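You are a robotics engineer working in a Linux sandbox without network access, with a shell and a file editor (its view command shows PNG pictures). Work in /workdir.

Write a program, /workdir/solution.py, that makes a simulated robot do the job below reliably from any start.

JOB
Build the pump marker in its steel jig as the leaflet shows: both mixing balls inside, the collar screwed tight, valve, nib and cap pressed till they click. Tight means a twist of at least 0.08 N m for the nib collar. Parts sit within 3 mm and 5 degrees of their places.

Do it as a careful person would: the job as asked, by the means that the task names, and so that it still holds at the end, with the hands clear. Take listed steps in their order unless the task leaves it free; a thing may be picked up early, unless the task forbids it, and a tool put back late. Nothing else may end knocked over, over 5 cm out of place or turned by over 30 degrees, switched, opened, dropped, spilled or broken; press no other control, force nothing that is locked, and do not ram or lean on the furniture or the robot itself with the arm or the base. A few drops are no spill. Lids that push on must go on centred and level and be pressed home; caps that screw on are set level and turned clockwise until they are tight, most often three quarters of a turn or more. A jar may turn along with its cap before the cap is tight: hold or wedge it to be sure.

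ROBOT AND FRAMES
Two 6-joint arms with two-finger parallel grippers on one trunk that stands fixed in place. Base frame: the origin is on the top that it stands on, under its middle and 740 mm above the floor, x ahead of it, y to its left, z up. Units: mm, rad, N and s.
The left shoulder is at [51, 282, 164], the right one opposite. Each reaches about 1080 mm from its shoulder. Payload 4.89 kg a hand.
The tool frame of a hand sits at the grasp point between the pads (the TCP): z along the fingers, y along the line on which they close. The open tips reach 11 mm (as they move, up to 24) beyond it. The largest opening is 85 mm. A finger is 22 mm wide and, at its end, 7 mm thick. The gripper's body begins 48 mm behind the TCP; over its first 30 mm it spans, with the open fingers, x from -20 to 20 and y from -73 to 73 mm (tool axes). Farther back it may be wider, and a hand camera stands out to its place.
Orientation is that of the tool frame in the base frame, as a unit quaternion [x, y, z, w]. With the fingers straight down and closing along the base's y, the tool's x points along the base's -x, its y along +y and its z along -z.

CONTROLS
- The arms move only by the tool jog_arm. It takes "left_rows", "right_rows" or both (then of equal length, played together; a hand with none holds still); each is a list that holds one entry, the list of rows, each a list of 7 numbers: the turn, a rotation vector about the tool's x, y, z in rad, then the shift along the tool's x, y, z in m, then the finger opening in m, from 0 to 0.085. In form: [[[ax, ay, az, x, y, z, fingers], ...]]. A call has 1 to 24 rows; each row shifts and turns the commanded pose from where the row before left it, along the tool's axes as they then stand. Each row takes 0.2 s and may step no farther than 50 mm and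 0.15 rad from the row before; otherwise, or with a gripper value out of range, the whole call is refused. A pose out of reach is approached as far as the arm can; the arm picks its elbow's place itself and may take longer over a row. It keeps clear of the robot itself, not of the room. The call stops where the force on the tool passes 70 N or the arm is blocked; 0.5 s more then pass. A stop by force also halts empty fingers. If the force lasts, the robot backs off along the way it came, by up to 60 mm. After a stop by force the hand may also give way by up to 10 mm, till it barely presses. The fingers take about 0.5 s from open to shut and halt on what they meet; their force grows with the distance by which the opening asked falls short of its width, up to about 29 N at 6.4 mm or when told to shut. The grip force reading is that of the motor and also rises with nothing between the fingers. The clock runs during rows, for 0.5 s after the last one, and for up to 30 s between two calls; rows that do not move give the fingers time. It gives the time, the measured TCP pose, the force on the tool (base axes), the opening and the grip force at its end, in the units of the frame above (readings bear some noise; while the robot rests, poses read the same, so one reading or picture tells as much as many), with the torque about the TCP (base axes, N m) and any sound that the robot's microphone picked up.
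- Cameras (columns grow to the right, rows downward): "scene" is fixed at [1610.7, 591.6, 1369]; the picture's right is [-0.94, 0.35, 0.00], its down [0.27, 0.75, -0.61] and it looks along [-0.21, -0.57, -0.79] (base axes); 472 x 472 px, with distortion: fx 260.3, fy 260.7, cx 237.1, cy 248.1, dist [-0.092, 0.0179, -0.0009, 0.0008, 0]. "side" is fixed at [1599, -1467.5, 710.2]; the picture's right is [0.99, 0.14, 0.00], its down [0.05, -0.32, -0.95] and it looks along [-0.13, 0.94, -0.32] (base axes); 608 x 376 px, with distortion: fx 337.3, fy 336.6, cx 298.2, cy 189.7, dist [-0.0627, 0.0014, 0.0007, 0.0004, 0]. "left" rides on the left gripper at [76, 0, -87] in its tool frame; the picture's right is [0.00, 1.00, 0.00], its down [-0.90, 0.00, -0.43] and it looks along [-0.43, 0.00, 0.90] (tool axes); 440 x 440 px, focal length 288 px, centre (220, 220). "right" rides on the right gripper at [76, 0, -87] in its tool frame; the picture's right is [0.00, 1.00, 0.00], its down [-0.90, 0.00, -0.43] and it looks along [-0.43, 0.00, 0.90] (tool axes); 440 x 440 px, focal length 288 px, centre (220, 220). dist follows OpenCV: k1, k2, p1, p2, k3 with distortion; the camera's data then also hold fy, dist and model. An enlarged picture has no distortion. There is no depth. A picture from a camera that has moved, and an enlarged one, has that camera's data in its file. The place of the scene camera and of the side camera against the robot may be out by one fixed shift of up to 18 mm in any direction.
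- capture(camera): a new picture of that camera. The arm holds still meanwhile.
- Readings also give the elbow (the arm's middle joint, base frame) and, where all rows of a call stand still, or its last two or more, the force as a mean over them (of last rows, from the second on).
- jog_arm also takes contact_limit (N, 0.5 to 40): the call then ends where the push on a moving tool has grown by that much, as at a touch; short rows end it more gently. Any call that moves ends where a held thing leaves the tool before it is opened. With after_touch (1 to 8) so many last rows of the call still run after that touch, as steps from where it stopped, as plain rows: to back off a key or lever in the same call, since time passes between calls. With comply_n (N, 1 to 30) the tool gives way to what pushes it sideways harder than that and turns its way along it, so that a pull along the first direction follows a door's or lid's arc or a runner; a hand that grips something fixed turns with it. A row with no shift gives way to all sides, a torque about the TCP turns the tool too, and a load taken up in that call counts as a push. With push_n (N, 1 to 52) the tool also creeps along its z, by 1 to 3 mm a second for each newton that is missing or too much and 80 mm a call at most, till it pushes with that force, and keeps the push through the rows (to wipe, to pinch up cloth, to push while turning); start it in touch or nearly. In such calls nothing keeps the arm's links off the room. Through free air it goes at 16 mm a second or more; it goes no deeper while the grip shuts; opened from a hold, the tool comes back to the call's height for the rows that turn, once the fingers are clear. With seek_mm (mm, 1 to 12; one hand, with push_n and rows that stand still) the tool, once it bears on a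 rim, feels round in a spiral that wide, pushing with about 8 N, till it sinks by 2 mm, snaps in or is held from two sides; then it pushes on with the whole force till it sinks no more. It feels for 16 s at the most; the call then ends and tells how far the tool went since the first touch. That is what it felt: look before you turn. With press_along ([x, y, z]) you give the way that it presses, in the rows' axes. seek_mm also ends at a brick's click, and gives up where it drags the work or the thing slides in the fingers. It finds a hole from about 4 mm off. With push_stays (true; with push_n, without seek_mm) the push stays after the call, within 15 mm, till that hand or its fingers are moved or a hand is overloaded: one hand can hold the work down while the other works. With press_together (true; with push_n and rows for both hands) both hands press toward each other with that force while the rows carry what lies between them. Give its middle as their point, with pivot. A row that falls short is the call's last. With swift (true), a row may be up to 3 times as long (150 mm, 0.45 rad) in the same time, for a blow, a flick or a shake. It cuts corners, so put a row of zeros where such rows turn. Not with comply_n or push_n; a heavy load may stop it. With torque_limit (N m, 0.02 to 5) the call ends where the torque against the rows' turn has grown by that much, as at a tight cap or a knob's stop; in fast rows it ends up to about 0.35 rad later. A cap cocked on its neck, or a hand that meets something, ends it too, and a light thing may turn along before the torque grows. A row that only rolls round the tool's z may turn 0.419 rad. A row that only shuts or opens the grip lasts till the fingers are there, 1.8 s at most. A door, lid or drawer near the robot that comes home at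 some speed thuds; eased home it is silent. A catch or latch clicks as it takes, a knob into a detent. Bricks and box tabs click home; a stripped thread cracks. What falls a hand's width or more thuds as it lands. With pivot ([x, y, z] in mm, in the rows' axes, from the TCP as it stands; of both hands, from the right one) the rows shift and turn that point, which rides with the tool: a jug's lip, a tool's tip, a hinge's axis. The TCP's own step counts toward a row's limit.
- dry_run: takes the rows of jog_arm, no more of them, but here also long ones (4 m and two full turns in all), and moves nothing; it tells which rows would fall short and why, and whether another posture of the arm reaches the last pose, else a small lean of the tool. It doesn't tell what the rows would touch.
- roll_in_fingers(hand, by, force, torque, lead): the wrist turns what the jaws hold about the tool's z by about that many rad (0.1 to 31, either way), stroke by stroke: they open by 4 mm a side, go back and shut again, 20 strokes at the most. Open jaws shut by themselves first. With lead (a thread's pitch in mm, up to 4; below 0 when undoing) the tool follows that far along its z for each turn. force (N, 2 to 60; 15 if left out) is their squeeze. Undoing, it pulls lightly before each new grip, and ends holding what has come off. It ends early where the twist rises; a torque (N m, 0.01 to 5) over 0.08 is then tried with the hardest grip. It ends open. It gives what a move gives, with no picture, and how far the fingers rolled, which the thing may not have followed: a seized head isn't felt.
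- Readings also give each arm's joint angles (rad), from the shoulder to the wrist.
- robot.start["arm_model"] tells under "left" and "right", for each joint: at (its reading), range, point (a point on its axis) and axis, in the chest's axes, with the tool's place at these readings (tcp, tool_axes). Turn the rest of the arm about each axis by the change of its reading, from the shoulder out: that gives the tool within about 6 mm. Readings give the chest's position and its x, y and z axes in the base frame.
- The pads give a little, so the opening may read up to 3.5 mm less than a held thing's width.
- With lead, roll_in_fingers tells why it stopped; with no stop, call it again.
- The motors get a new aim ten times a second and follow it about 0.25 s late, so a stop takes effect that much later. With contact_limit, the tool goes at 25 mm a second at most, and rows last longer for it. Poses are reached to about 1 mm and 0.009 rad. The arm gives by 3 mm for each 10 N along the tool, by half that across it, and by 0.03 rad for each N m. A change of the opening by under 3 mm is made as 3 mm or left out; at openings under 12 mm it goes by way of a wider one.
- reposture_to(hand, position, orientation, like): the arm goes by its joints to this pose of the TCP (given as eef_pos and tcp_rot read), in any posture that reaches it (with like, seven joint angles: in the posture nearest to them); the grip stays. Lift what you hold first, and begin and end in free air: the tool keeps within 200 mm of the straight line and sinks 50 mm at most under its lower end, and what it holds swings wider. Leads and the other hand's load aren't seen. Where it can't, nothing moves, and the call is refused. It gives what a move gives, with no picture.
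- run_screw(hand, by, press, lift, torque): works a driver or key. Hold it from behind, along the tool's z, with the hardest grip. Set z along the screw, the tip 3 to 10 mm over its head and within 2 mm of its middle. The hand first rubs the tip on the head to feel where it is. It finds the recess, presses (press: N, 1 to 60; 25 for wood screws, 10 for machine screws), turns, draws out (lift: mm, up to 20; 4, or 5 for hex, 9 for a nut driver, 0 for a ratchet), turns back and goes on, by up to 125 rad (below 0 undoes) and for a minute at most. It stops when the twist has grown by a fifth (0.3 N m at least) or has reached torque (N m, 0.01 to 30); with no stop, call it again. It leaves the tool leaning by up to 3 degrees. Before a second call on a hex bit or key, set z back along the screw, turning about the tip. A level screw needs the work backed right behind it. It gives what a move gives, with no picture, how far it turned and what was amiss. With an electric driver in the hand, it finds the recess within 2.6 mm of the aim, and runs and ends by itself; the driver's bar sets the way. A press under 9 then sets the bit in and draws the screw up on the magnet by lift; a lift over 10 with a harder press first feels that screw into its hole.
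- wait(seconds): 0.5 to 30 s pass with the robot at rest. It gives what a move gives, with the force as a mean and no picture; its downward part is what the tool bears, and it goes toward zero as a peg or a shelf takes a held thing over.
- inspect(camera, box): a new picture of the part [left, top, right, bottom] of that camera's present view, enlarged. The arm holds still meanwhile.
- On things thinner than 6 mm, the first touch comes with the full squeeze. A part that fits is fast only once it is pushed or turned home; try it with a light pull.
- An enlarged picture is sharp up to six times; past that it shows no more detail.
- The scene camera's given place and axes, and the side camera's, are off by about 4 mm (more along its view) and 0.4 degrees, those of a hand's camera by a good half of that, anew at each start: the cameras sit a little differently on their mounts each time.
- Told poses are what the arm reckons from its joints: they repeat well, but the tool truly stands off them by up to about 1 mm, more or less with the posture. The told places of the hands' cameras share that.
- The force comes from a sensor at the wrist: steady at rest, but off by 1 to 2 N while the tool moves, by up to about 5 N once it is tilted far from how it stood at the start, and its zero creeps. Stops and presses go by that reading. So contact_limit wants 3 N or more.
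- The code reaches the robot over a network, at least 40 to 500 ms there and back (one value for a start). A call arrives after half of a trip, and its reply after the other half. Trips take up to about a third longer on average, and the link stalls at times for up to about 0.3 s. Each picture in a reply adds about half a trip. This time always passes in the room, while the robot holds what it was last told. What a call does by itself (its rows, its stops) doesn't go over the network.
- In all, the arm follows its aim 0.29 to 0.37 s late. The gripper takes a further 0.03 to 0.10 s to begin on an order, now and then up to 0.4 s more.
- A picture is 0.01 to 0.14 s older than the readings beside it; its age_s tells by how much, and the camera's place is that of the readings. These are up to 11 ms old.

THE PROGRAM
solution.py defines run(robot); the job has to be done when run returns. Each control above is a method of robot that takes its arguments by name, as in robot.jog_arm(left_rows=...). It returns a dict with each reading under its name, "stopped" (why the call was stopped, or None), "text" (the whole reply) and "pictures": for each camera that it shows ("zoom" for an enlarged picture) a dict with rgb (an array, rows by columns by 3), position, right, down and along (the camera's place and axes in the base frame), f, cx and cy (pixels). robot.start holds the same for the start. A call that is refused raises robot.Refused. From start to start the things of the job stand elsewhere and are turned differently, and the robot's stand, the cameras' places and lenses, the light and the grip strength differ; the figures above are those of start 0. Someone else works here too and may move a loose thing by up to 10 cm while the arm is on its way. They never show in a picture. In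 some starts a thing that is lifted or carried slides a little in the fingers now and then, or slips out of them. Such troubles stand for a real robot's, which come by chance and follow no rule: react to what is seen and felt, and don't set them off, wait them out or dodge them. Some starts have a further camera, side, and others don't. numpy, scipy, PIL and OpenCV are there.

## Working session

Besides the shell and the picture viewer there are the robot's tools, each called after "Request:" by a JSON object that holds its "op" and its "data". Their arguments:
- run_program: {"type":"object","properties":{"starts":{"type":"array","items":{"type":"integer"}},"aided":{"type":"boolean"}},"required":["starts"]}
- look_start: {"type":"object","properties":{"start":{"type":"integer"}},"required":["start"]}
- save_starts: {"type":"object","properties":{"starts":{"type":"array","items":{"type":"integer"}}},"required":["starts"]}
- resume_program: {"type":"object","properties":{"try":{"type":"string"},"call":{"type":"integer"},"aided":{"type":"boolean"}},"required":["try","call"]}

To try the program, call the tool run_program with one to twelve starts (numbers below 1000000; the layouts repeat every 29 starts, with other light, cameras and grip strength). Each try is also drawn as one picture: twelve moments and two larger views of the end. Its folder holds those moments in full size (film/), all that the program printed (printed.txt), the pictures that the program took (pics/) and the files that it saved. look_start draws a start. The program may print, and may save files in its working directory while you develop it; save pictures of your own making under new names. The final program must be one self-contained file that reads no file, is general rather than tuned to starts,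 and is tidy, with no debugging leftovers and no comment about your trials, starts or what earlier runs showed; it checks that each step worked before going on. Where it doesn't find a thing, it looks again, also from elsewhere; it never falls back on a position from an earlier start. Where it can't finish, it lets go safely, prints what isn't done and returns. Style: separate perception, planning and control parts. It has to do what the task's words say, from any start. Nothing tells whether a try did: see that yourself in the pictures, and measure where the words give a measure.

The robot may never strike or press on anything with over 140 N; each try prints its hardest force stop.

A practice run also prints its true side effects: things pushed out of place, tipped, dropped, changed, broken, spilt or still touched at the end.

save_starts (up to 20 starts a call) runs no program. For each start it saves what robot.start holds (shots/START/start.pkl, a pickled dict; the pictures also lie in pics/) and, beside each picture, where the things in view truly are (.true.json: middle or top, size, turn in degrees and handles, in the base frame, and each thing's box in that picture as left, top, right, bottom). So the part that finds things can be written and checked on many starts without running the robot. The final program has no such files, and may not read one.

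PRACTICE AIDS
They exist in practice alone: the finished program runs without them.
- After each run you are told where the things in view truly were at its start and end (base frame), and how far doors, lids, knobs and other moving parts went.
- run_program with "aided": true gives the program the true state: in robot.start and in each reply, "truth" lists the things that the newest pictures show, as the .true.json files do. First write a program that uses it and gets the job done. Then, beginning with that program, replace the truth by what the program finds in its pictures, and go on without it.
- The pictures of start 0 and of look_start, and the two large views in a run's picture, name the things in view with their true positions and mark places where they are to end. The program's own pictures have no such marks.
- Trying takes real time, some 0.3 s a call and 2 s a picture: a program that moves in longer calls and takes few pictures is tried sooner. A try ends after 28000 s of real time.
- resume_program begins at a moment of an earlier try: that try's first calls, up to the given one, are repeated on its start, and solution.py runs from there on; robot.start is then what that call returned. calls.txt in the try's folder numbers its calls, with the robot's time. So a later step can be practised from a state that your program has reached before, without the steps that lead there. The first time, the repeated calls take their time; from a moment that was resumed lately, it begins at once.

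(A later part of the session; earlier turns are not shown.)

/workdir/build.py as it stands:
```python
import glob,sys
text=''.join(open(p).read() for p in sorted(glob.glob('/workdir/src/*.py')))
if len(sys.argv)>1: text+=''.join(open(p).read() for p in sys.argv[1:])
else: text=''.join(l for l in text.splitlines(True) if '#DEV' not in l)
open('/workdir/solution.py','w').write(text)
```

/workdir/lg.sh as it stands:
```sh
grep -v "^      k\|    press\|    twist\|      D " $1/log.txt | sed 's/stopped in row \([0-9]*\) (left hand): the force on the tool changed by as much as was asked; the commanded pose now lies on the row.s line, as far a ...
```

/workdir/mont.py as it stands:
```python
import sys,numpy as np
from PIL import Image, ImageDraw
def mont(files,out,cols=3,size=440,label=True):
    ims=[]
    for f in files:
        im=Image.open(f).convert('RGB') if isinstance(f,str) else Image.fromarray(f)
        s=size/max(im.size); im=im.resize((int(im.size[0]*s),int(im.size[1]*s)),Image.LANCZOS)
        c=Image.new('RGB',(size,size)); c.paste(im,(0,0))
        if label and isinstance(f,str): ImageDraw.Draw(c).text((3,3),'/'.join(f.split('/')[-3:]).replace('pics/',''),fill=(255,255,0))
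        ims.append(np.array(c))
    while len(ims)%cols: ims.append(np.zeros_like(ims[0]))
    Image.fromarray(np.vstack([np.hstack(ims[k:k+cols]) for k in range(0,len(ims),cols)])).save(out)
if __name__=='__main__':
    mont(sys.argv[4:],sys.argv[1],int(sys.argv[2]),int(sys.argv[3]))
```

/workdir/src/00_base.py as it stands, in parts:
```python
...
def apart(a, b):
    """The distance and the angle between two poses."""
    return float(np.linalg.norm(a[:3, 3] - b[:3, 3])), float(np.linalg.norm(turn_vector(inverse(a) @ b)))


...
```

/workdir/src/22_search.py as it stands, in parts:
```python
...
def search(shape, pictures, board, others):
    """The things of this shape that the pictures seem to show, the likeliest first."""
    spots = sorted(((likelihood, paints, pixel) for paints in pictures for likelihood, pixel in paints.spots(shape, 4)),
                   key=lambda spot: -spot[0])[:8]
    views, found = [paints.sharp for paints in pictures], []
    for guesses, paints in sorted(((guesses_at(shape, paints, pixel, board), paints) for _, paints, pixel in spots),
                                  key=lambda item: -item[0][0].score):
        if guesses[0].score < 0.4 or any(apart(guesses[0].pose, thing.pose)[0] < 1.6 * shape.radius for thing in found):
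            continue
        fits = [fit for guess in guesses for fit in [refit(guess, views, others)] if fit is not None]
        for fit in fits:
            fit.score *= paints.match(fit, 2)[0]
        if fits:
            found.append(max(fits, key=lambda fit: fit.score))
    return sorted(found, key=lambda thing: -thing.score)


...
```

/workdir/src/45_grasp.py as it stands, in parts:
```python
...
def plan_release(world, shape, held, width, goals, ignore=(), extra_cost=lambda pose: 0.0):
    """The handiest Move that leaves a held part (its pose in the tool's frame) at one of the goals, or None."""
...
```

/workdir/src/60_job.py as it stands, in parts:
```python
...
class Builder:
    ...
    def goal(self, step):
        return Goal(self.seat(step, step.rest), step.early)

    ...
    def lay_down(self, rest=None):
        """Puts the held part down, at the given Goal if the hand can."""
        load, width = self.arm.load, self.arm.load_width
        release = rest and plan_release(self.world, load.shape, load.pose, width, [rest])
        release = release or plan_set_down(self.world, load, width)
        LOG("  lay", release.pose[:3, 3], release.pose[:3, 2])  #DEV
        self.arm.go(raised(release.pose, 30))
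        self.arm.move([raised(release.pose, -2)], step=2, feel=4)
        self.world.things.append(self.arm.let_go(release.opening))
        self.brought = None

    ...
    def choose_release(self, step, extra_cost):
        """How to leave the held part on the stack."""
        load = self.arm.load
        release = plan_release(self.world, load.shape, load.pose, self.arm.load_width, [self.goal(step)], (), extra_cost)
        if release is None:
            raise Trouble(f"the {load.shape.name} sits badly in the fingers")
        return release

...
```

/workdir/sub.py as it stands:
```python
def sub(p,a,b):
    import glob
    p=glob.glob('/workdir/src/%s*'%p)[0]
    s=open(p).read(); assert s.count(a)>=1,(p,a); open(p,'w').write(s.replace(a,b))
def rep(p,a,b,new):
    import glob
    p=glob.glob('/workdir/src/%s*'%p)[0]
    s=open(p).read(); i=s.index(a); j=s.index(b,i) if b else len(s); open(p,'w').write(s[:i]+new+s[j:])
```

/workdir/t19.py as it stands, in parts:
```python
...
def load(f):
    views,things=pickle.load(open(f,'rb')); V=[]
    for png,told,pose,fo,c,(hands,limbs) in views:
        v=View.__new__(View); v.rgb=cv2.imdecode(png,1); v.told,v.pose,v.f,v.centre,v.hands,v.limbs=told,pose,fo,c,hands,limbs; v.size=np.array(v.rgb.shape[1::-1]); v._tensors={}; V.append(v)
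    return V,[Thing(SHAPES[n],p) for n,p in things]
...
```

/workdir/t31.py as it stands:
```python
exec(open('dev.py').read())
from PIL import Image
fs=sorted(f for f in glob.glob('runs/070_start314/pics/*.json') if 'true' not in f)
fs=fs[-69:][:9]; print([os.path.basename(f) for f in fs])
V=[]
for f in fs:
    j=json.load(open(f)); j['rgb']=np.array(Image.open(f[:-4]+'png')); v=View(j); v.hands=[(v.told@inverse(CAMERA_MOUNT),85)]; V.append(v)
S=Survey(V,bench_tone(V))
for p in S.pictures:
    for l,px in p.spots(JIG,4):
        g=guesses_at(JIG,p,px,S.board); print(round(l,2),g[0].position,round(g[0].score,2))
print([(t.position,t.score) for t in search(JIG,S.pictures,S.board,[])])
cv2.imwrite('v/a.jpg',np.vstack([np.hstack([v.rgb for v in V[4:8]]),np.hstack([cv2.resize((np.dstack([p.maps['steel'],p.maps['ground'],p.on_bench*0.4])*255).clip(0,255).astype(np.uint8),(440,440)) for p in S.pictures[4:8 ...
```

```bash
cd /workdir && cat src/57_scout.py
```

```text
class Scout:
    """Goes and looks, to keep the world up to date. The right hand stands by and watches the stack from the side."""

    SEEN = 0.33

    def __init__(self, robot, arm, world):
        self.arm, self.world = arm, world
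        self.watcher = Hand(robot, "right")
        self.camera, self.side_camera = (Camera(hand, [arm, self.watcher], robot.start["pictures"][hand.side])
                                         for hand in (arm, self.watcher))
        self.tone, self.views, self.wanted = None, [], []

    def begin(self, parts):
        """Finds the jig and the parts, and sets both cameras right by the jig."""
        self.wanted = list(parts)
        self.post_watcher(PARKED)
        for _ in self.surveys():
            if self.world.stack and self.calibrate():
                break
        else:
            raise Missing("the jig is not to be seen")
        for view in self.views:
            view.pose = view.told @ self.camera.correction
        self.take_in()
        self.post_watcher(watching(self.world.stack[0].position + 110 * UP))

    def post_watcher(self, pose):
        if self.watcher.follow([pose]):
            raise Trouble("the right hand did not get to its place")
        self.world.forget(self.world.one(OTHER_HAND))
        self.world.things.append(Thing(OTHER_HAND, self.watcher.pose))

    def visit(self, pose):
        """Goes to a pose if there is a way; tells whether there was."""
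        route = self.arm.route_to(pose) if self.arm.room(pose) > 10 else None
        if route is not None:
            self.arm.move(route)
        return route is not None

    def surveys(self):
        """Looks over the bench from more and more places, and yields what shows after each round."""
        self.views = []
        if self.arm.load is None:
            self.arm.grip(85)
        for stations in SURVEY_ROUNDS:
            self.views += [self.camera.view(box) for pose, boxes in stations if self.visit(pose) for box in boxes]
            if self.views:
                self.tone = self.tone or bench_tone(self.views)
                yield self.take_in()

    def take_in(self):
        """Renews the world from the pictures of the survey."""
        survey, world = Survey(self.views, self.tone), self.world
        for jig in survey.likeliest(JIG, 1):
            if not world.stack:
                world.stack = [Thing(JIG, level_pose(jig))]
            change = inverse(jig.pose) @ world.stack[0].pose
            if np.linalg.norm(change[:3, 3]) > 5 or abs(wrap(bearing(change[:, 0]), math.pi / 3)) > 0.08:
                world.move_stack(level_pose(jig))
        survey.accept(world.stack)
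        elsewhere = [thing.shape for thing in world.stack + [self.arm.load] if thing is not None]
        survey.find_parts(list((collections.Counter(self.wanted) - collections.Counter(elsewhere)).elements()))
        world.things = survey.things + [world.one(OTHER_HAND)]
        LOG(" survey", len(self.views), [(t.shape.name, t.position.round().tolist(), round(t.score, 2)) for t in survey.things if t.shape is not RING])  #DEV
        return survey

    def calibrate(self):
        jig = self.world.stack[0]
        views = [self.camera.view_of(jig.position, 65) for yaw in (-math.pi / 2, 0, math.pi / 2) for slant in (0.0, 0.5)
                 if self.visit(viewpoint(jig.position, 240, yaw, slant))]
        if len(views) < 3:
            return False
        correction, fitted = calibrate(views, jig)
        LOG(" calib", len(views), correction[:3, 3], turn_vector(correction) * 1000, fitted.position, fitted.score)  #DEV
        if fitted.score < self.SEEN:
            return False
        self.camera.correction, jig.pose = correction, fitted.pose
        return True

    def views_of(self, thing, slants):
        if self.arm.load is None and self.arm.opening < 85:
            self.arm.grip(85)
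        return [self.camera.view_of(thing.position, thing.shape.reach + 16)
                for pose in close_views(self.world, thing, slants) if self.visit(pose)]

    def look_closely(self, part):
        """Measures how a roughly known part lies; tells whether it is really there."""
        views = []
        for slants in ((0.65, 0.0, -0.65), (-0.95, 0.95)):
            views += self.views_of(part, slants)
            fitted, margin = closer_fit(part, views, self.world.solids(but=part))
            LOG(" close", part.shape.name, len(views), part.position, "->", fitted.position, fitted.axis, fitted.score, margin)  #DEV
            KEEP("close_" + part.shape.name, views, [fitted])  #DEV
            if fitted.score < self.SEEN:
                return False
            if margin > 0.05:
                break
        part.pose, part.score = grounded(fitted, self.world.one(BOARD)), fitted.score
        return True

    def locate(self, shape):
        """A loose part of this shape, seen closely just now."""
        for part in self.world.loose(shape)[:1]:
            if self.look_closely(part):
                return part
            self.world.forget(part)
        mirages = []
        for survey in self.surveys():
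            for part in survey.candidates[shape]:
                self.world.forget(part)
                if all(apart(part.pose, mirage.pose)[0] > 5 for mirage in mirages):
                    self.world.things.append(part)
                    if self.look_closely(part):
                        return part
                    self.world.forget(part)
                    mirages.append(part)
        raise Missing(f"the {shape.name} is not to be seen")

    def look_round(self, part):
        """Measures the parts that lie close to this one."""
        skin = carry(part.pose, part.shape.coarse_skin)
        for other in self.world.solids(but=part):
            if other.shape in self.wanted and other not in self.world.stack and other.distance(skin).min() < 18:
                self.look_closely(other)

    def track(self, part):
        """Corrects a part's place by a picture from where the hand is; gives how far it had shifted."""
        view = self.camera.view_of(part.position, part.shape.reach + 10)
        fitted = fit_level_shift(part, view, self.world.solids(but=part))
        LOG("   track", fitted.position - part.position, fitted.score, part.score)  #DEV
        KEEP("track_" + part.shape.name, [view], [fitted])  #DEV
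        if fitted.score < 0.5 * part.score:
            raise Trouble(f"the {part.shape.name} is no longer where it was")
        distance, part.pose = apart(part.pose, fitted.pose)[0], fitted.pose
        return distance

    def sees_stack(self):
        """Registers the side camera to the stack; tells whether that still stands where it is known."""
        top = self.world.stack_top()
        view = self.side_camera.view_of(self.world.stack[0].position * [1, 1, 0] + UP * top * 0.4, 62 + 0.2 * top)
        correction, jig = register(view, self.world.stack)
        LOG("  watch", correction[:3, 3], math.degrees(apart(jig.pose, self.world.stack[0].pose)[1]), jig.score)  #DEV
        if jig.score >= self.SEEN:
            self.side_camera.correction = self.side_camera.correction @ correction
            self.world.move_stack(jig.pose)
        return jig.score >= self.SEEN

    def find_stack(self):
        """Measures the stack's place anew from close by; searches the bench if it isn't there."""
        self.arm.withdraw()
        for _ in itertools.chain([None], self.surveys()):
            jig = fit_stack(self.views_of(self.world.stack[0], (0.5, 0.0, -0.5)), self.world.stack)
            LOG("  refit", jig.position - self.world.stack[0].position, jig.score)  #DEV
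            if jig.score >= self.SEEN:
                self.world.move_stack(jig.pose)
                self.post_watcher(watching(jig.position + 110 * UP))
                self.side_camera.correction = np.eye(4)
                if self.sees_stack():
                    return
        raise Missing("the jig is not to be seen")

    def watch_stack(self):
        if not self.sees_stack():
            self.find_stack()

    def measure(self, part, pivot, play, other_poses):
        """Fits a part on or over the stack to both cameras; also corrects the stack's place.

        It may have moved about `pivot` by `play`, or be near one of other_poses(part, pivot, stack, views).
        """
        top = self.world.stack_top()
        low, high = min(top - 25, part.foot[2]), max(part.top[2], top)
        middle = self.world.stack[0].position * [1, 1, 0] + UP * (low + high) / 2
        near, far = (camera.view_of(middle, (high - low) / 2 + 8) for camera in (self.camera, self.side_camera))
        stack = self.world.stack
        best = fit_on_stack(part, pivot, play, stack, near, far)
        for pose in other_poses(part, pivot, stack, [near, far]):
            if max(np.divide(apart(pose, best.part.pose), (1.5, 0.04))) > 1:
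                other = fit_on_stack(Thing(part.shape, pose), pivot, play, stack, near, far)
                best = other if other.evidence > 1.15 * max(best.evidence, 0) + 2 else best
        KEEP("measure_" + part.shape.name, [near, far], [best.part] + stack, best.offset)  #DEV
        if best.stack_evidence < -10:
            raise Trouble("the stack is no longer where it was")
        self.world.move_stack(shift(*best.offset[:2]) @ self.world.stack[0].pose)
        self.side_camera.correction = inverse(far.told) @ shift(*best.offset[:2]) @ far.pose
        return best

    def measure_load(self):
        """Measures how the part now sits in the fingers, over the stack."""
        part = self.arm.carried()
        if part.shape is NIB:
            part.shape = NIB.squeezed(self.arm.load.pose[1, :3], self.arm.width + 0.2)
        part = self.measure(part, self.arm.pose @ shift(z=16), [2.5, 0.3, 2.5, 0.01, 0.05, 0.01], slid_poses).part
        if part.score < 0.3:
            raise Trouble(f"the {part.shape.name} is not to be seen in the fingers")
        self.arm.load.pose = centred(inverse(self.arm.pose) @ part.pose)

    def measure_top(self, part):
        """How a part, not counted to the stack yet, sits on top of it; None if it isn't there."""
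        seen = self.measure(part, part.pose, [1.5, 1.5, 2.0, 0.03, 0.03, 0.03], perched_poses)
        return seen.part if seen.part.score >= self.SEEN and seen.evidence > 20 else None

    def balls_inside(self):
        barrel = self.world.stack[1]
        self.arm.grip(85)
        for yaw in (-0.7, 0.0, -1.4, 0.7):
            if self.visit(viewpoint(barrel.top, 170, yaw, 0.0)):
                view = self.camera.view_of(barrel.top, 20)
                KEEP("bore", [view], [barrel])  #DEV
                return count_balls(view, barrel)
        raise Trouble("there is no room to look into the barrel")
```

```bash
cd /workdir && python3 - <<'E'
from sub import *
sub('60','''        load = self.arm.load
        release = plan_release(self.world, load.shape, load.pose, self.arm.load_width, [self.goal(step)], (), extra_cost)
''','''        load, width = self.arm.load, self.arm.load_width
        release = plan_release(self.world, load.shape, load.pose, width, [self.goal(step)], (), extra_cost)
''')
sub('22','''        if guesses[0].score < 0.4 or any(apart(guesses[0].pose, thing.pose)[0] < 1.6 * shape.radius for thing in found):
            continue
''','''        rivals = [thing for thing in found if apart(guesses[0].pose, thing.pose)[0] < 1.6 * shape.radius]
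        if guesses[0].score < 0.4 or any(thing.score > 0.25 for thing in rivals):
            continue
''')
sub('22','''            found.append(max(fits, key=lambda fit: fit.score))
''','''            found = [thing for thing in found if thing not in rivals] + [max(fits + rivals, key=lambda fit: fit.score)]
''')
E
python3 t31.py; grep -l "Survey(" t*.py; cat dev.py
```

```text
['307_zoom.json', '308_zoom.json', '311_zoom.json', '312_zoom.json', '314_zoom.json', '315_zoom.json', '317_zoom.json', '318_zoom.json', '321_left.json']
0.66 [445.951  -9.305  15.   ] 0.87
0.12 [435.721 185.008  23.   ] 0.35
0.14 [311.805 270.726  15.   ] 0.24
0.41 [498.77   14.712  15.   ] 0.42
0.12 [485.69  -59.863  15.   ] 0.25
0.39 [486.59   17.136  15.   ] 0.44
0.66 [445.394 -38.369  15.   ] 0.45
0.7 [443.651   5.863  15.   ] 0.86
0.14 [441.581 175.934  23.   ] 0.35
[(array([440.543,   3.004,  17.66 ]), 0.3803036020971546)]
t31.py
import glob,pickle,json,sys,time,os
for _f in sorted(glob.glob('/workdir/src/*.py')): exec(compile(open(_f).read(),_f,'exec'))
from mont import mont
np.set_printoptions(suppress=True,precision=3,linewidth=200)
exec(open('/workdir/devlib.py').read())
```

```bash
cd /workdir && cat inj3.py && python3 build.py devhooks.py inj3.py
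```

```text
# dev only: begin in the middle of the job
def run(robot):
    robot.start["pictures"]={s:robot.capture(camera=s)["pictures"][s] for s in ("left","right")}
    b=Builder(robot); steps=STEPS[5:]
    b.arm.withdraw()
    _ti=b.scout.take_in
    def take_in():
        s=_ti(); w=b.world
        if len(w.stack)==1:
            w.stack+=[Thing(st.shape,b.seat(st,st.home)) for st in (STEPS[0],STEPS[3],STEPS[4])]; w.things+=w.stack[1:]
        for t,st in zip(w.stack[1:],(STEPS[0],STEPS[3],STEPS[4])): t.pose=b.seat(st,st.home)
        return s
    b.scout.take_in=take_in
    try: b.build(steps)
    except Trouble as t: print('stopped',t)
    else: print('built')
    b.free_hand()
```

Request:
{"op": "resume_program", "data": {"try": "068_start314", "call": 255}}

```text
start 314: the program ran to its end; ended at 862 s after 143 calls; force stops 0; side effects: none; picture: runs/071_start314/film.png
truly, at the start (base frame, mm): steel marker jig middle [443.0, 1.0, 15.0], turned -152.0 degrees; marker barrel middle [371.0, 171.0, 58.0], turned 1.0 degrees; mixing ball middle [351.0, 274.0, 6.0], turned -138.0 degrees; mixing ball middle [526.0, 318.0, 6.0], turned 172.0 degrees; pump valve middle [428.0, 348.0, 11.0], turned 4.0 degrees; nib collar middle [491.0, 196.0, 23.0], turned 88.0 degrees; felt nib middle [527.0, 265.0, 8.0], turned -91.0 degrees; pump marker cap middle [404.0, 289.0, 24.0], turned 16.0 degrees; marker parts board middle [440.0, 235.0, 8.0], turned 90.0 degrees; pump marker leaflet middle [194.0, 41.0, 133.0], turned 88.0 degrees
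truly, at the end (base frame, mm): steel marker jig middle [443.0, 1.0, 15.0], turned -152.0 degrees; marker barrel middle [443.0, 1.0, 56.0], turned -32.0 degrees; pump valve middle [443.0, 1.0, 104.0], turned -59.0 degrees; nib collar middle [443.0, 1.0, 114.0], turned 177.0 degrees; felt nib middle [443.0, 1.0, 137.0], turned 63.0 degrees; pump marker cap middle [443.0, 1.0, 135.0], turned 59.0 degrees; pump marker leaflet middle [194.0, 41.0, 133.0], turned 88.0 degrees; marker parts board middle [440.0, 235.0, 8.0], turned 90.0 degrees
built
```

```bash
cd /workdir && bash lg.sh runs/071_start314 170 | tail -50; cat src/40_arm.py src/50_control.py
```

```text
      others [(81, [14.0, -0.0, 7.0], 3), (81, [14.0, -0.0, 7.0], 3), (78, [14.0, 0.0, 7.0], 5), (78, [14.0, -0.0, 7.0], 4)]
     fit nib [-0.34, -0.03, 0.45] [-0.07, -0.82, 0.1] off [-0.19, -0.13, 0.37] [-0.09, 0.08, 0.05] 0.0 [0.22, 0.38, 0.0, 0.54, 0.0, 0.56, 0.0, 0.0, 0.48, 0.51] 10 268
   line [-0.12, -0.86] 142.7 [-0.52, -2.41] 
     fit nib [-0.53, -0.11, 0.7] [0.12, -0.41, -0.33] off [-0.29, -0.74, 0.26] [-0.07, 0.03, 0.05] 0.0 [0.45, 0.82, 0.0, 0.52, 0.0, 0.55, 0.0, 0.0, 0.51, 0.52] 65 269
      others [(76, [14.0, 0.0, 8.0], 2), (75, [14.0, 0.0, 7.0], 0), (71, [15.0, 0.0, 7.0], 2), (69, [14.0, 0.0, 7.0], 3)]
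     fit nib [0.11, -0.12, -0.54] [0.12, -2.38, -0.31] off [-0.3, -0.76, 0.25] [-0.07, 0.04, 0.05] 0.0 [0.45, 0.82, 0.0, 0.52, 0.0, 0.55, 0.0, 0.0, 0.51, 0.52] 64 270
     fit nib [-0.73, -0.33, 1.94] [0.16, 1.89, -0.51] off [-0.46, -1.54, 0.03] [-0.04, 0.11, -0.08] 0.0 [0.23, 0.82, 0.0, 0.52, 0.0, 0.53, 0.0, 0.0, 0.53, 0.53] 40 274
   line [0.06, -0.24] 143.14 [0.05, 0.15] 
    ! touch [] [448.93, 16.81, 169.97] [1.9, -3.0, -1.0] 13.2
   down True [0.65, -0.11, 133.77] [1.9, -3.0, -1.0] 
   pushed 130.56 [2.1, -3.0, -1.2]
    ! touch [] [448.43, 18.31, 157.17] [1.9, -2.9, 0.2] 13.2
   down again 121.01 [1.9, -2.9, 0.2]
     fit nib [0.51, 0.31, 1.03] [-0.37, -0.36, 0.0] off [0.62, 0.54, 0.49] [0.0, -0.05, -0.18] 0.0 [0.85, 0.87, 0.36, 0.42, 0.54, 0.55, 0.0, 0.0, 0.53, 0.54] 62 428
      others [(63, [0.0, 1.0, 1.0], 1), (63, [0.0, 1.0, 0.0], 1), (62, [0.0, 1.0, 1.0], 1), (62, [0.0, 1.0, 1.0], 1)]
     fit nib [0.43, -0.43, 1.69] [0.07, 0.51, 0.22] off [0.74, 0.63, 1.07] [0.07, -0.13, 0.0] 0.0 [0.17, 0.81, 0.67, 0.45, 0.47, 0.59, 0.0, 0.0, 0.47, 0.51] 28 470
  top nib [-0.18, -0.07, 122.04] [-0.49, 0.16] 0.86 
    ! touch [] [442.92, -0.35, 178.87] [-0.1, -0.3, 1.7] 0.0
    ! None ['heard: snap'] [443.42, -0.45, 177.27] [-0.3, -0.3, 14.5] 0.0
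  pressed 121.6 120.8 heard: snap 15.5
STEP cap pressed on 748.8 152
 close cap 3 [405.58, 289.16, 23.91] -> [405.3, 289.07, 23.52] [0.27, -0.96, 0.0] 0.63 0.0
 close cap 5 [405.58, 289.16, 23.91] -> [405.33, 288.97, 23.36] [0.27, -0.96, 0.0] 0.61 0.07
  take cap [407.65, 280.87, 34.88] [-0.19, 0.68, -0.71] [0.19, -0.68, -0.71] 30.8 48.8 False
   track [-0.21, -0.02, 0.0] 0.67 0.61
   track [-0.14, 0.53, 0.0] 0.6 0.61
   track [-0.07, -0.32, 0.0] 0.63 0.61
  lift [[407.0, 281.0, 60.0], [417.0, 209.0, 60.0]]
  watch [0.05, -0.16, -0.03] 0.11 0.54
     fit cap [-0.31, 0.06, -0.09] [-0.07, -0.2, -0.07] off [-0.68, -1.3, 0.07] [-0.05, 0.06, 0.15] -0.0 [0.62, 0.59, 0.15, 0.0, 0.0, 0.0, 0.0, 0.0, 0.61, 0.51, 0.0, 0.9] 
      others [(195, [2.0, 0.0, -3.0], 1), (194, [2.0, 0.0, -3.0], 1), (193, [2.0, 0.0, -3.0], 1), (191, [2.0, 0.0, -3.0], 0)]
     fit cap [-1.84, 0.05, -3.42] [-0.07, -8.22, -0.04] off [-0.58, -0.53, -0.37] [-0.06, 0.02, 0.15] 0.0 [0.62, 0.58, 0.22, 0.0, 0.0, 0.0, 0.0, 0.0, 0.32, 0.52, 0.0, 0.8
   line [0.7, 1.2] 192.77 [0.13, -0.32] 
     fit cap [-0.19, -0.2, 0.17] [0.1, -0.17, 0.11] off [0.73, 1.12, -0.12] [-0.12, -0.24, -0.09] 0.0 [0.62, 0.53, 0.32, 0.0, 0.08, 0.32, 0.0, 0.0, 0.47, 0.58, 0.0, 0.63]
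      others [(246, [2.0, 0.0, -2.0], 0), (246, [2.0, 0.0, -2.0], 0), (246, [2.0, -0.0, -2.0], 0), (245, [2.0, 0.0, -2.0], 0)]
     fit cap [0.44, -0.1, -2.21] [0.13, -1.67, 0.05] off [1.17, 1.2, 0.11] [-0.04, -0.14, -0.13] -0.0 [0.57, 0.16, 0.33, 0.0, 0.09, 0.44, 0.0, 0.0, 0.49, 0.58, 0.0, 0.94]
   line [-0.49, -0.82] 158.7 [0.03, 0.08] 
     fit cap [-0.07, -0.44, 0.06] [-0.04, -0.11, -0.03] off [-0.09, -0.16, -0.18] [-0.11, -0.24, -0.07] 0.0 [0.65, 0.58, 0.34, 0.0, 0.0, 0.37, 0.0, 0.0, 0.31, 0.58, 0.0, 
      others [(213, [2.0, -0.0, -3.0], 0), (207, [2.0, 0.0, -3.0], 0), (207, [2.0, 0.0, -3.0], 0), (207, [2.0, -0.0, -3.0], 0)]
     fit cap [-1.42, -0.45, -3.11] [0.04, -7.26, -0.08] off [-0.07, -0.16, -0.19] [-0.11, -0.25, -0.06] 0.0 [0.65, 0.56, 0.35, 0.0, 0.0, 0.37, 0.0, 0.0, 0.31, 0.58, 0.0, 
   line [0.7, -0.47] 158.54 [0.03, 0.08] 
    ! touch [] [443.86, 12.15, 143.98] [1.3, -2.1, 0.4] 30.8
   down True [0.04, 1.32, 111.88] [1.3, -2.1, 0.4] 
     fit cap [0.49, 0.22, 0.16] [-0.07, -0.11, -0.0] off [0.46, 0.15, 0.21] [-0.19, 0.07, -0.05] -0.0 [0.68, 0.65, 0.49, 0.36, 0.5, 0.47, 0.0, 0.0, 0.51, 0.54, 0.0, 0.0] 
      others [(357, [0.0, 0.0, -0.0], 0), (354, [0.0, 0.0, -0.0], 0), (353, [0.0, 0.0, -0.0], 0), (353, [0.0, 0.0, -0.0], 0)]
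     fit cap [0.87, 0.22, -0.18] [0.19, 0.3, -0.52] off [0.54, 0.12, 0.33] [-0.08, 0.11, 0.05] -0.0 [0.12, 0.26, 0.47, 0.37, 0.49, 0.55, 0.0, 0.0, 0.3, 0.29, 0.04, 0.02] 
  top cap [-0.08, 0.26, 112.04] [-0.13, 0.01] 0.67 
    ! touch [] [444.1, -0.62, 184.65] [-0.2, 0.2, 1.7] 0.0
    ! None ['heard: snap'] [444.1, -1.02, 182.75] [-0.7, 0.3, 20.8] 0.0
  pressed 110.98 110.5 heard: snap 23.1


# ======================================================================================================
# Planning
# ======================================================================================================

ARM_ORIGIN = np.array([60.0, 420.0, 163.8])
UPPER_ARM, FOREARM, WRIST_ASIDE, WRIST_LINK, WRIST_TO_TCP = 425.0, 392.0, 134.0, 100.0, 242.2
EASY_ANGLES = np.array([(-2.867, 2.867), (-1.558, 1.855), (0.284, 2.762), (-1.052, 4.665), (0.318, 2.824),
                        (-2.954, 2.954)])
SHOULDER_RADIUS = 60.0
ARM_GAP = 5.0
HAND_HULL = np.concatenate([box_points(low, high, 40.0) for low, high in finger_boxes(85) + BODY_BOXES])


def ease(joints):
    """How far the joints stay inside the angles at which the arm moves freely. They can go 0.1 rad beyond."""
    return float(np.minimum(joints - EASY_ANGLES[:, 0], EASY_ANGLES[:, 1] - joints).min())


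def joints_for(pose):
    """The left arm's joint angles for a pose of its tool, or None where it is out of reach."""
    x, z = pose[:3, 0], pose[:3, 2]
    wrist = pose[:3, 3] - WRIST_TO_TCP * z - ARM_ORIGIN
    span = math.hypot(wrist[0], wrist[1])
    if span < 1.2 * WRIST_ASIDE:
        return None
    swing = bearing(wrist) + math.asin(WRIST_ASIDE / span)
    out, side = heading(swing), heading(swing + math.pi / 2)
    link = unit(np.cross(z, side))
    ahead, above = (wrist - WRIST_LINK * link) @ out, (wrist - WRIST_LINK * link)[2]
    cosine = (ahead ** 2 + above ** 2 - UPPER_ARM ** 2 - FOREARM ** 2) / (2 * UPPER_ARM * FOREARM)
    if abs(cosine) >= 1 or abs(z @ side) > 0.99:
        return None
    elbow = math.acos(cosine)
    shoulder = math.atan2(ahead, above) - math.atan2(FOREARM * math.sin(elbow), UPPER_ARM + FOREARM * cosine)
    joints = np.array([-swing, shoulder, elbow, shoulder + elbow + math.atan2(link[2], link @ out),
                       math.pi / 2 + math.asin(z @ side), math.atan2(np.cross(link, x) @ z, -link @ x)])
    return joints if ease(joints) > -0.1 else None


def posture(joints):
    """The tool's pose at these joint angles, and the arm's links from the upper arm on, as (end, end, radius)."""
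    out, side = heading(-joints[0]), heading(math.pi / 2 - joints[0])
    bend, pitch = joints[1] + joints[2], joints[3] - joints[1] - joints[2]
    elbow = ARM_ORIGIN + UPPER_ARM * (math.sin(joints[1]) * out + math.cos(joints[1]) * UP)
    first = elbow + FOREARM * (math.sin(bend) * out + math.cos(bend) * UP)
    link = math.cos(pitch) * out + math.sin(pitch) * UP
    z = math.sin(joints[4]) * np.cross(side, link) - math.cos(joints[4]) * side
    x = turn(-z * joints[5]) @ -link
    second = first - WRIST_ASIDE * side
    wrist = second + WRIST_LINK * link
    links = [(ARM_ORIGIN - 138 * side, elbow - 138 * side, 46), (elbow, first, 42), (first, second, 44),
             (second - 20 * link, wrist, 44), (wrist - 20 * z, wrist + 90 * z, 44)]
    return frame(np.column_stack([x, np.cross(z, x), z]), wrist + WRIST_TO_TCP * z), links


def balls_along(links):
    """Centres and radii of balls that cover the links."""
    return join((centres, np.full(len(centres), radius)) for a, b, radius in links
                for centres in [np.linspace(a, b, 2 + int(np.linalg.norm(b - a) / 28))])


def self_room(pose, links):
    """How much farther than the robot insists on the hand stays from its own arm's foot, shoulder and long links."""
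    (shoulder, upper_end, _), (elbow, fore_end, _) = links[:2]
    wrist_room = np.linalg.norm((links[3][1] - ARM_ORIGIN)[:2]) - 1.46 * WRIST_ASIDE
    zones = [(ARM_ORIGIN * [1, 1, 0], ARM_ORIGIN, 87), (ARM_ORIGIN, shoulder, 85), (shoulder, upper_end, 85),
             (elbow, fore_end, 57)]
    hull = carry(pose, HAND_HULL)
    return min(wrist_room, *(segment_distance(hull, a, b).min() - radius for a, b, radius in zones))


@functools.lru_cache(maxsize=None)
def hand_points(opening):
    """Points on the hand (tool frame), each with the room that it wants beyond that of the fingertips."""
    fingers = [(box_points(low, high, 3.0 if high[2] > 0 else 6.0)) for low, high in finger_boxes(opening)]
    body = [box_points(low, high, 12.0) for low, high in BODY_BOXES]
    points = np.concatenate(fingers + body)
    return points, np.clip(0.1 * (tip_depth(opening) - 10 - points[:, 2]), 0, 8)


class World:
    """What is known of the things on the bench. The stack is the jig with the parts that sit on it."""

    NEAR = 40.0
    RACK_FROM_BOARD = np.array([-125.0, 355.0, 260.0])

    def __init__(self):
        self.things = []
        self.stack = []
        self.failed_grasps = []
        self.give = {}          # how far the hand may shove each light thing

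    def one(self, shape):
        return next((thing for thing in self.things if thing.shape is shape), None)

    def loose(self, shape):
        return [thing for thing in self.things if thing.shape is shape and thing not in self.stack]

    def forget(self, thing):
        self.things = [kept for kept in self.things if kept is not thing]
        self.stack = [kept for kept in self.stack if kept is not thing]

    def solids(self, but=None):
        return [thing for thing in self.things if isinstance(thing.shape, Shape) and thing is not but]

    def stack_top(self):
        return max(thing.top[2] for thing in self.stack)

    def move_stack(self, jig_pose):
        change = jig_pose @ inverse(self.stack[0].pose)
        for thing in self.stack:
            thing.pose = change @ thing.pose

    def failures_near(self, pose):
        """The extra cost of a grasp that is like others that have failed."""
        return sum(2.0 for failed in self.failed_grasps if apart(failed, pose)[0] < 15 and apart(failed, pose)[1] < 0.3)

    def without(self, thing):
        other = copy.copy(self)
        other.forget(thing)
        return other

    def giving_way(self, give, but):
        """The same world, in which the leaflet and the loose parts save one may be shoved so far."""
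        other = copy.copy(self)
        other.give = {thing: give for thing in self.solids(but) + [self.one(LEAFLET)] if thing not in self.stack}
        return other

    def distance(self, points, ignore=()):
        """How far each point is from the bench and the things on it (at most NEAR)."""
        nearest = np.minimum(points[..., 2], self.NEAR)
        for thing in self.things:
            if thing not in ignore:
                near = np.abs(points - thing.position).max(axis=-1) < thing.shape.reach + self.NEAR
                if near.any():
                    nearest[near] = np.minimum(nearest[near], thing.distance(points[near]) + self.give.get(thing, 0))
        return nearest

    def arm_room(self, joints):
        """How far the arm stays from the bench, the things, the rack of prints on the left, and its own limits."""
        pose, links = posture(joints)
        centres, radii = balls_along(links)
        nearest = centres[:, 2]
        for thing in self.things:
            nearest = np.minimum(nearest, thing.distance(centres))
        if self.one(BOARD) is not None:
            x, y, z = (centres - self.one(BOARD).position - self.RACK_FROM_BOARD).T
            nearest = np.minimum(nearest, np.maximum(np.maximum((np.abs(x) - y) / math.sqrt(2), -y), -z))
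        return float(min((nearest - radii).min(), self_room(pose, links), ARM_GAP + 300 * ease(joints)))

    def brushes_leaflet(self, pose):
        """Whether the bulge of the arm's shoulder comes to touch the leaflet at this pose of the tool."""
        joints, leaflet = joints_for(pose), self.one(LEAFLET)
        if joints is None or leaflet is None:
            return False
        shoulder = posture(joints)[1][0][0]
        return bool(leaflet.distance(shoulder) < SHOULDER_RADIUS + ARM_GAP)

    def room(self, pose, opening, ignore=(), load=None):
        """The least gap round the hand and its load (points in the tool's frame); negative if the arm lacks room."""
        joints = joints_for(pose)
        spare = -math.inf if joints is None else self.arm_room(joints) - ARM_GAP
        if spare < 0:
            return spare
        points, wanted = hand_points(round(opening))
        gap = (self.distance(carry(pose, points), ignore) - wanted).min()
        return float(gap if load is None else min(gap, self.distance(carry(pose, load), ignore).min()))


OVER_THE_BENCH = downward((520, 120, 330))


def sweep(start, goal):
    """Poses from start to goal, evenly through the joint angles."""
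    first, last = joints_for(start), joints_for(goal)
    if first is None or last is None:
        return None
    count = 1 + int(max(np.abs(last - first).max() / 0.11, apart(start, goal)[0] / 35))
    return [posture(first + (last - first) * k / count)[0] for k in range(1, count)] + [goal]


def straight(start, goal, step=15.0):
    distance, angle = apart(start, goal)
    count = 1 + int(max(distance / step, angle / 0.1))
    return [between(start, goal, k / count) for k in range(1, count + 1)]


def winding_route(start, goal, free):
    """A way for where the plain ones fail: from both ends, trees of joint angles grow at random till they meet."""
    random = np.random.default_rng(0)
    trees = [[[joints_for(pose)]] for pose in (start, goal)]
    if any(tree[0][0] is None for tree in trees):
        return None

    def grow(tree, target):
        path = min(tree, key=lambda path: np.linalg.norm(path[-1] - target))
        for joints in np.linspace(path[-1], target, 2 + int(np.abs(target - path[-1]).max() / 0.03))[1:]:
            if not free(posture(joints)[0]):
                break
            path = path + [joints]
            tree.append(path)
        return path

    for side in (0, 1) * 200:
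        near = grow(trees[side], random.normal(trees[side][random.integers(len(trees[side]))][-1], 0.1))
        far = grow(trees[1 - side], near[-1])
        if np.allclose(near[-1], far[-1]):
            return [posture(joints)[0] for joints in (far + near[::-1] if side else near + far[::-1])]
    return None


def plan_route(world, start, goal, opening, load=None):
    """Poses that lead from start to goal, over the things where they are in the way; None if there are none."""
    def room(pose):
        return world.room(pose, opening, load=load)

    at_start, at_goal = room(start) - 0.5, room(goal) - 0.5

    def free(pose, wanted=8.0):
        return room(pose) >= min(wanted, at_start + 0.15 * apart(start, pose)[0], at_goal + 0.15 * apart(goal, pose)[0])

    for wanted, by, level in itertools.product((25.0, 8.0), ([], [OVER_THE_BENCH]), (0, *range(100, 341, 30))):
        leave, arrive = (raised(pose, max(level - pose[2, 3], 0)) for pose in (start, goal))
        legs = [sweep(a, b) for a, b in zip([leave] + by, by + [arrive])]
        if (all(legs) and all(free(pose, wanted) for leg in legs for pose in leg)
                and min(map(room, straight(start, leave))) >= min(at_start, 3)
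                and min(map(room, straight(arrive, goal))) >= min(at_goal, 3)):
            return [leave] + [pose for leg in legs for pose in leg] + [goal]
    return winding_route(start, goal, free)


def viewpoint(point, distance, yaw, slant):
    """A tool pose whose camera sees the point, clear of the fingers, from `slant` off the vertical."""
    inner = min(slant, 0.3)
    pose = downward((0, 0, 0), yaw) @ frame(turn([0, inner - slant, 0]))
    eye = CAMERA_MOUNT[:3, 3] + distance * np.array([-math.sin(inner), 0, math.cos(inner)])
    return shift(*(point - carry(pose, eye))) @ pose


PARKED = downward((411.0, -321.0, 470.0), 1.4)


def watching(point):
    """Where the right hand stays to watch the point between its open fingers; its upper arm stays well back."""
    way = point - PARKED[:3, 3]
    eye_height = point[2] + (math.hypot(way[0], way[1]) + CAMERA_MOUNT[0, 3]) / math.tan(0.8)
    return downward((*PARKED[:2, 3], max(eye_height + CAMERA_MOUNT[2, 3], 280.0)), bearing(way))


# ======================================================================================================
# Control
# ======================================================================================================

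class Trouble(Exception):
    """A step that did not work."""


class Missing(Trouble):
    """A thing that a search of the whole bench did not turn up."""


class Hand:
    """Moves one hand and keeps track of where it is and where it is told to be."""

    ROWS_PER_CALL = 24

    def __init__(self, robot, side):
        self.robot, self.side = robot, side
        self.heard, self.offset = "", np.zeros(3)
        self.note(robot.start)
        self.aim, self.opening = self.pose, min(self.width, 85.0)

    def note(self, reply):
        """Takes in the readings of a reply; tells why the call stopped, if it did."""
        self.pose = frame(Rotation.from_quat(reply[self.side + "_tcp_rot"]).as_matrix(),
                          self.offset + reply[self.side + "_eef_pos"])
        self.force = np.array(reply[self.side + "_contact_force"], float)
        self.torque = np.array(reply[self.side + "_ft_torque"], float)
        self.width = float(reply[self.side + "_grip_width"])
        self.heard += "".join(line for line in reply["text"].splitlines() if line.startswith("heard"))
        self.reply = reply  #DEV
        if reply["stopped"] or "heard" in reply["text"]: LOG("    !", reply["stopped"], [l for l in reply["text"].splitlines() if l.startswith("heard")], self.pose[:3, 3], self.force, self.width)  #DEV
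        return reply["stopped"]

    def align(self, pose):
        """Takes in the tool's pose as a picture tells it; the readings, which lie a little off, are drawn to that."""
        change = 0.5 * (pose - self.pose)[:3, 3]
        self.offset, self.aim, self.pose = self.offset + change, shift(*change) @ self.aim, pose

    def jog(self, steps, **options):
        """Plays steps, each a pose in the axes that the step before left; tells why it stopped, if it did."""
        rows = [[float(v) for v in (*turn_vector(step), *step[:3, 3] / 1000, self.opening / 1000)] for step in steps]
        stopped = self.note(self.robot.jog_arm(**{self.side + "_rows": [rows]}, **options))
        for step in steps:
            self.aim = self.aim @ frame(turn(turn_vector(step)), step[:3, 3])
        if stopped:
            self.aim = self.pose
        return stopped

    def follow(self, poses, step=40.0, **options):
        """Goes through the poses in straight lines, `step` mm to a row at most; tells why it stopped, if it did."""
        steps, at = [], self.aim
        for pose in poses:
            distance, angle = apart(at, pose)
            count = math.ceil(max(distance / step, angle / 0.14) - 1e-4)
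            stations = [between(at, pose, k / max(count, 1)) for k in range(count + 1)]
            steps += [inverse(a) @ b for a, b in zip(stations[:-1], stations[1:])]
            at = stations[-1]
        for first in range(0, len(steps), self.ROWS_PER_CALL):
            stopped = self.jog(steps[first:first + self.ROWS_PER_CALL], **options)
            if stopped:
                return stopped
            distance, angle = apart(self.aim, self.pose)
            if distance > 2 or angle > 0.015: LOG("    lag", distance, angle, self.force)  #DEV
            self.aim = self.pose if distance > 2.5 or angle > 0.03 else between(self.aim, self.pose, 0.25)
            if distance > 10 or angle > 0.1:
                return "it fell short of its goal"
        return None

    def grip(self, opening):
        self.opening = float(np.clip(opening, 0, 85))
        self.jog([np.eye(4)] * 3)
        return self.width


class Arm(Hand):
    """The working hand. It goes round the known things and keeps track of its load (posed in the tool's frame)."""

    TOUCH = "the force on the tool changed"
    CLEAR = 220.0

    def __init__(self, robot, world):
        super().__init__(robot, "left")
        self.world = world
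        self.load, self.load_width = None, 0.0

    def carried(self):
        return Thing(self.load.shape, self.pose @ self.load.pose)

    def check_load(self):
        if self.load is not None and self.width < max(0.4 * self.load_width, self.opening + 1):
            name, self.load = self.load.shape.name, None
            raise Trouble(f"the {name} slipped out of the fingers")

    def move(self, poses, step=40.0, feel=None):
        """Goes through the poses. With `feel` (N) it ends at a touch, and tells whether there was one."""
        stopped = self.follow(poses, step, **({"contact_limit": feel} if feel else {}))
        if stopped and self.TOUCH not in stopped:
            self.grip(self.opening)
            self.check_load()
            raise Trouble(f"the arm stopped: {stopped}")
        self.check_load()
        return bool(stopped)

    def load_points(self):
        return None if self.load is None else carry(self.load.pose, self.load.shape.coarse_skin)

    def room(self, pose):
        return self.world.room(pose, max(self.width, 0), load=self.load_points())

    def route_to(self, goal):
        return plan_route(self.world, self.aim, goal, max(self.width, 0), self.load_points())

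    def go(self, goal):
        route = self.route_to(goal)
        if route is None:
            DUMP("route", self.world, self.aim, goal, self.width)  #DEV
            raise Trouble("there is no free way for the arm")
        self.move(route, step=40.0 if self.load is None else 15.0)

    def push(self, depth):
        """Aims so much lower while in touch; the arm gives, so the force grows."""
        self.jog([inverse(self.aim) @ raised(self.aim, -depth)])

    def relax(self):
        self.jog([inverse(self.aim) @ self.pose])

    def grasp(self, part, grasp):
        """Shuts the fingers on a part, lightly on a ball; they open again if they don't end at its width."""
        self.grip(grasp.width - 2.5 if part.shape is BALL else 0)
        if not max(grasp.width - max(4.0, 0.22 * grasp.width), self.opening + 1) < self.width < grasp.width + 2:
            LOG("   width", self.width, grasp.width)  #DEV
            self.grip(grasp.opening)
            raise Trouble(f"the fingers missed the {part.shape.name}")
        held = inverse(self.pose) @ part.pose
        self.load, self.load_width = Thing(part.shape, centred(held) if abs(held[1, 2]) < 0.5 else held), grasp.width
        self.world.forget(part)

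    def let_go(self, opening):
        """Opens the fingers and backs out; gives the part as it was left."""
        self.check_load()
        part, self.load = self.carried(), None
        self.grip(opening)
        self.move([self.aim @ shift(z=-50)], step=15)
        return part

    def withdraw(self):
        """Backs off along the fingers and then rises over all low things, as far as there is room."""
        def retreat(pose):
            if self.aim[2, 3] < min(self.CLEAR, pose[2, 3] + 5) and self.world.room(pose, self.width) > 0:
                self.follow([pose], 20, contact_limit=10)

        retreat(self.aim @ shift(z=-60))
        retreat(raised(self.aim, self.CLEAR - self.aim[2, 3]))

    def roll(self, angle, lead, torque):
        """Turns what stands between the fingers, stroke by stroke; tells how far, and whether it met resistance."""
        reply = self.robot.roll_in_fingers(hand=self.side, by=angle, force=15, torque=torque, lead=lead)
        stopped = self.note(reply)
        self.aim, self.opening = self.pose, self.width
        return float(reply["fingers rolled"]), bool(stopped)

    def twist(self, torque):
        """Turns what the fingers hold clockwise in small steps; tells whether the twist reached this torque."""
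        start, zero = self.aim, self.torque[2]
        reached = False
        while not reached and apart(start, self.aim)[1] < 0.45:
            self.jog([spin(0.015)] + [np.eye(4)] * 2)
            reached = self.torque[2] - zero >= torque
            LOG("    twist", apart(start, self.aim)[1], self.torque[2] - zero)  #DEV
        return reached
```

```bash
cd /workdir && python3 build.py && python3 lint.py 1; cp solution.py bak/solution_072_final.py; python3 build.py devhooks.py && cp -r src bak/src_072
```

```text
once: []
unused in grasps_lengthwise {'goals'}
unused in grasps_askew {'goals'}
unused in edges {'eye'}
undefined set()
2451 lines; long: 0
```

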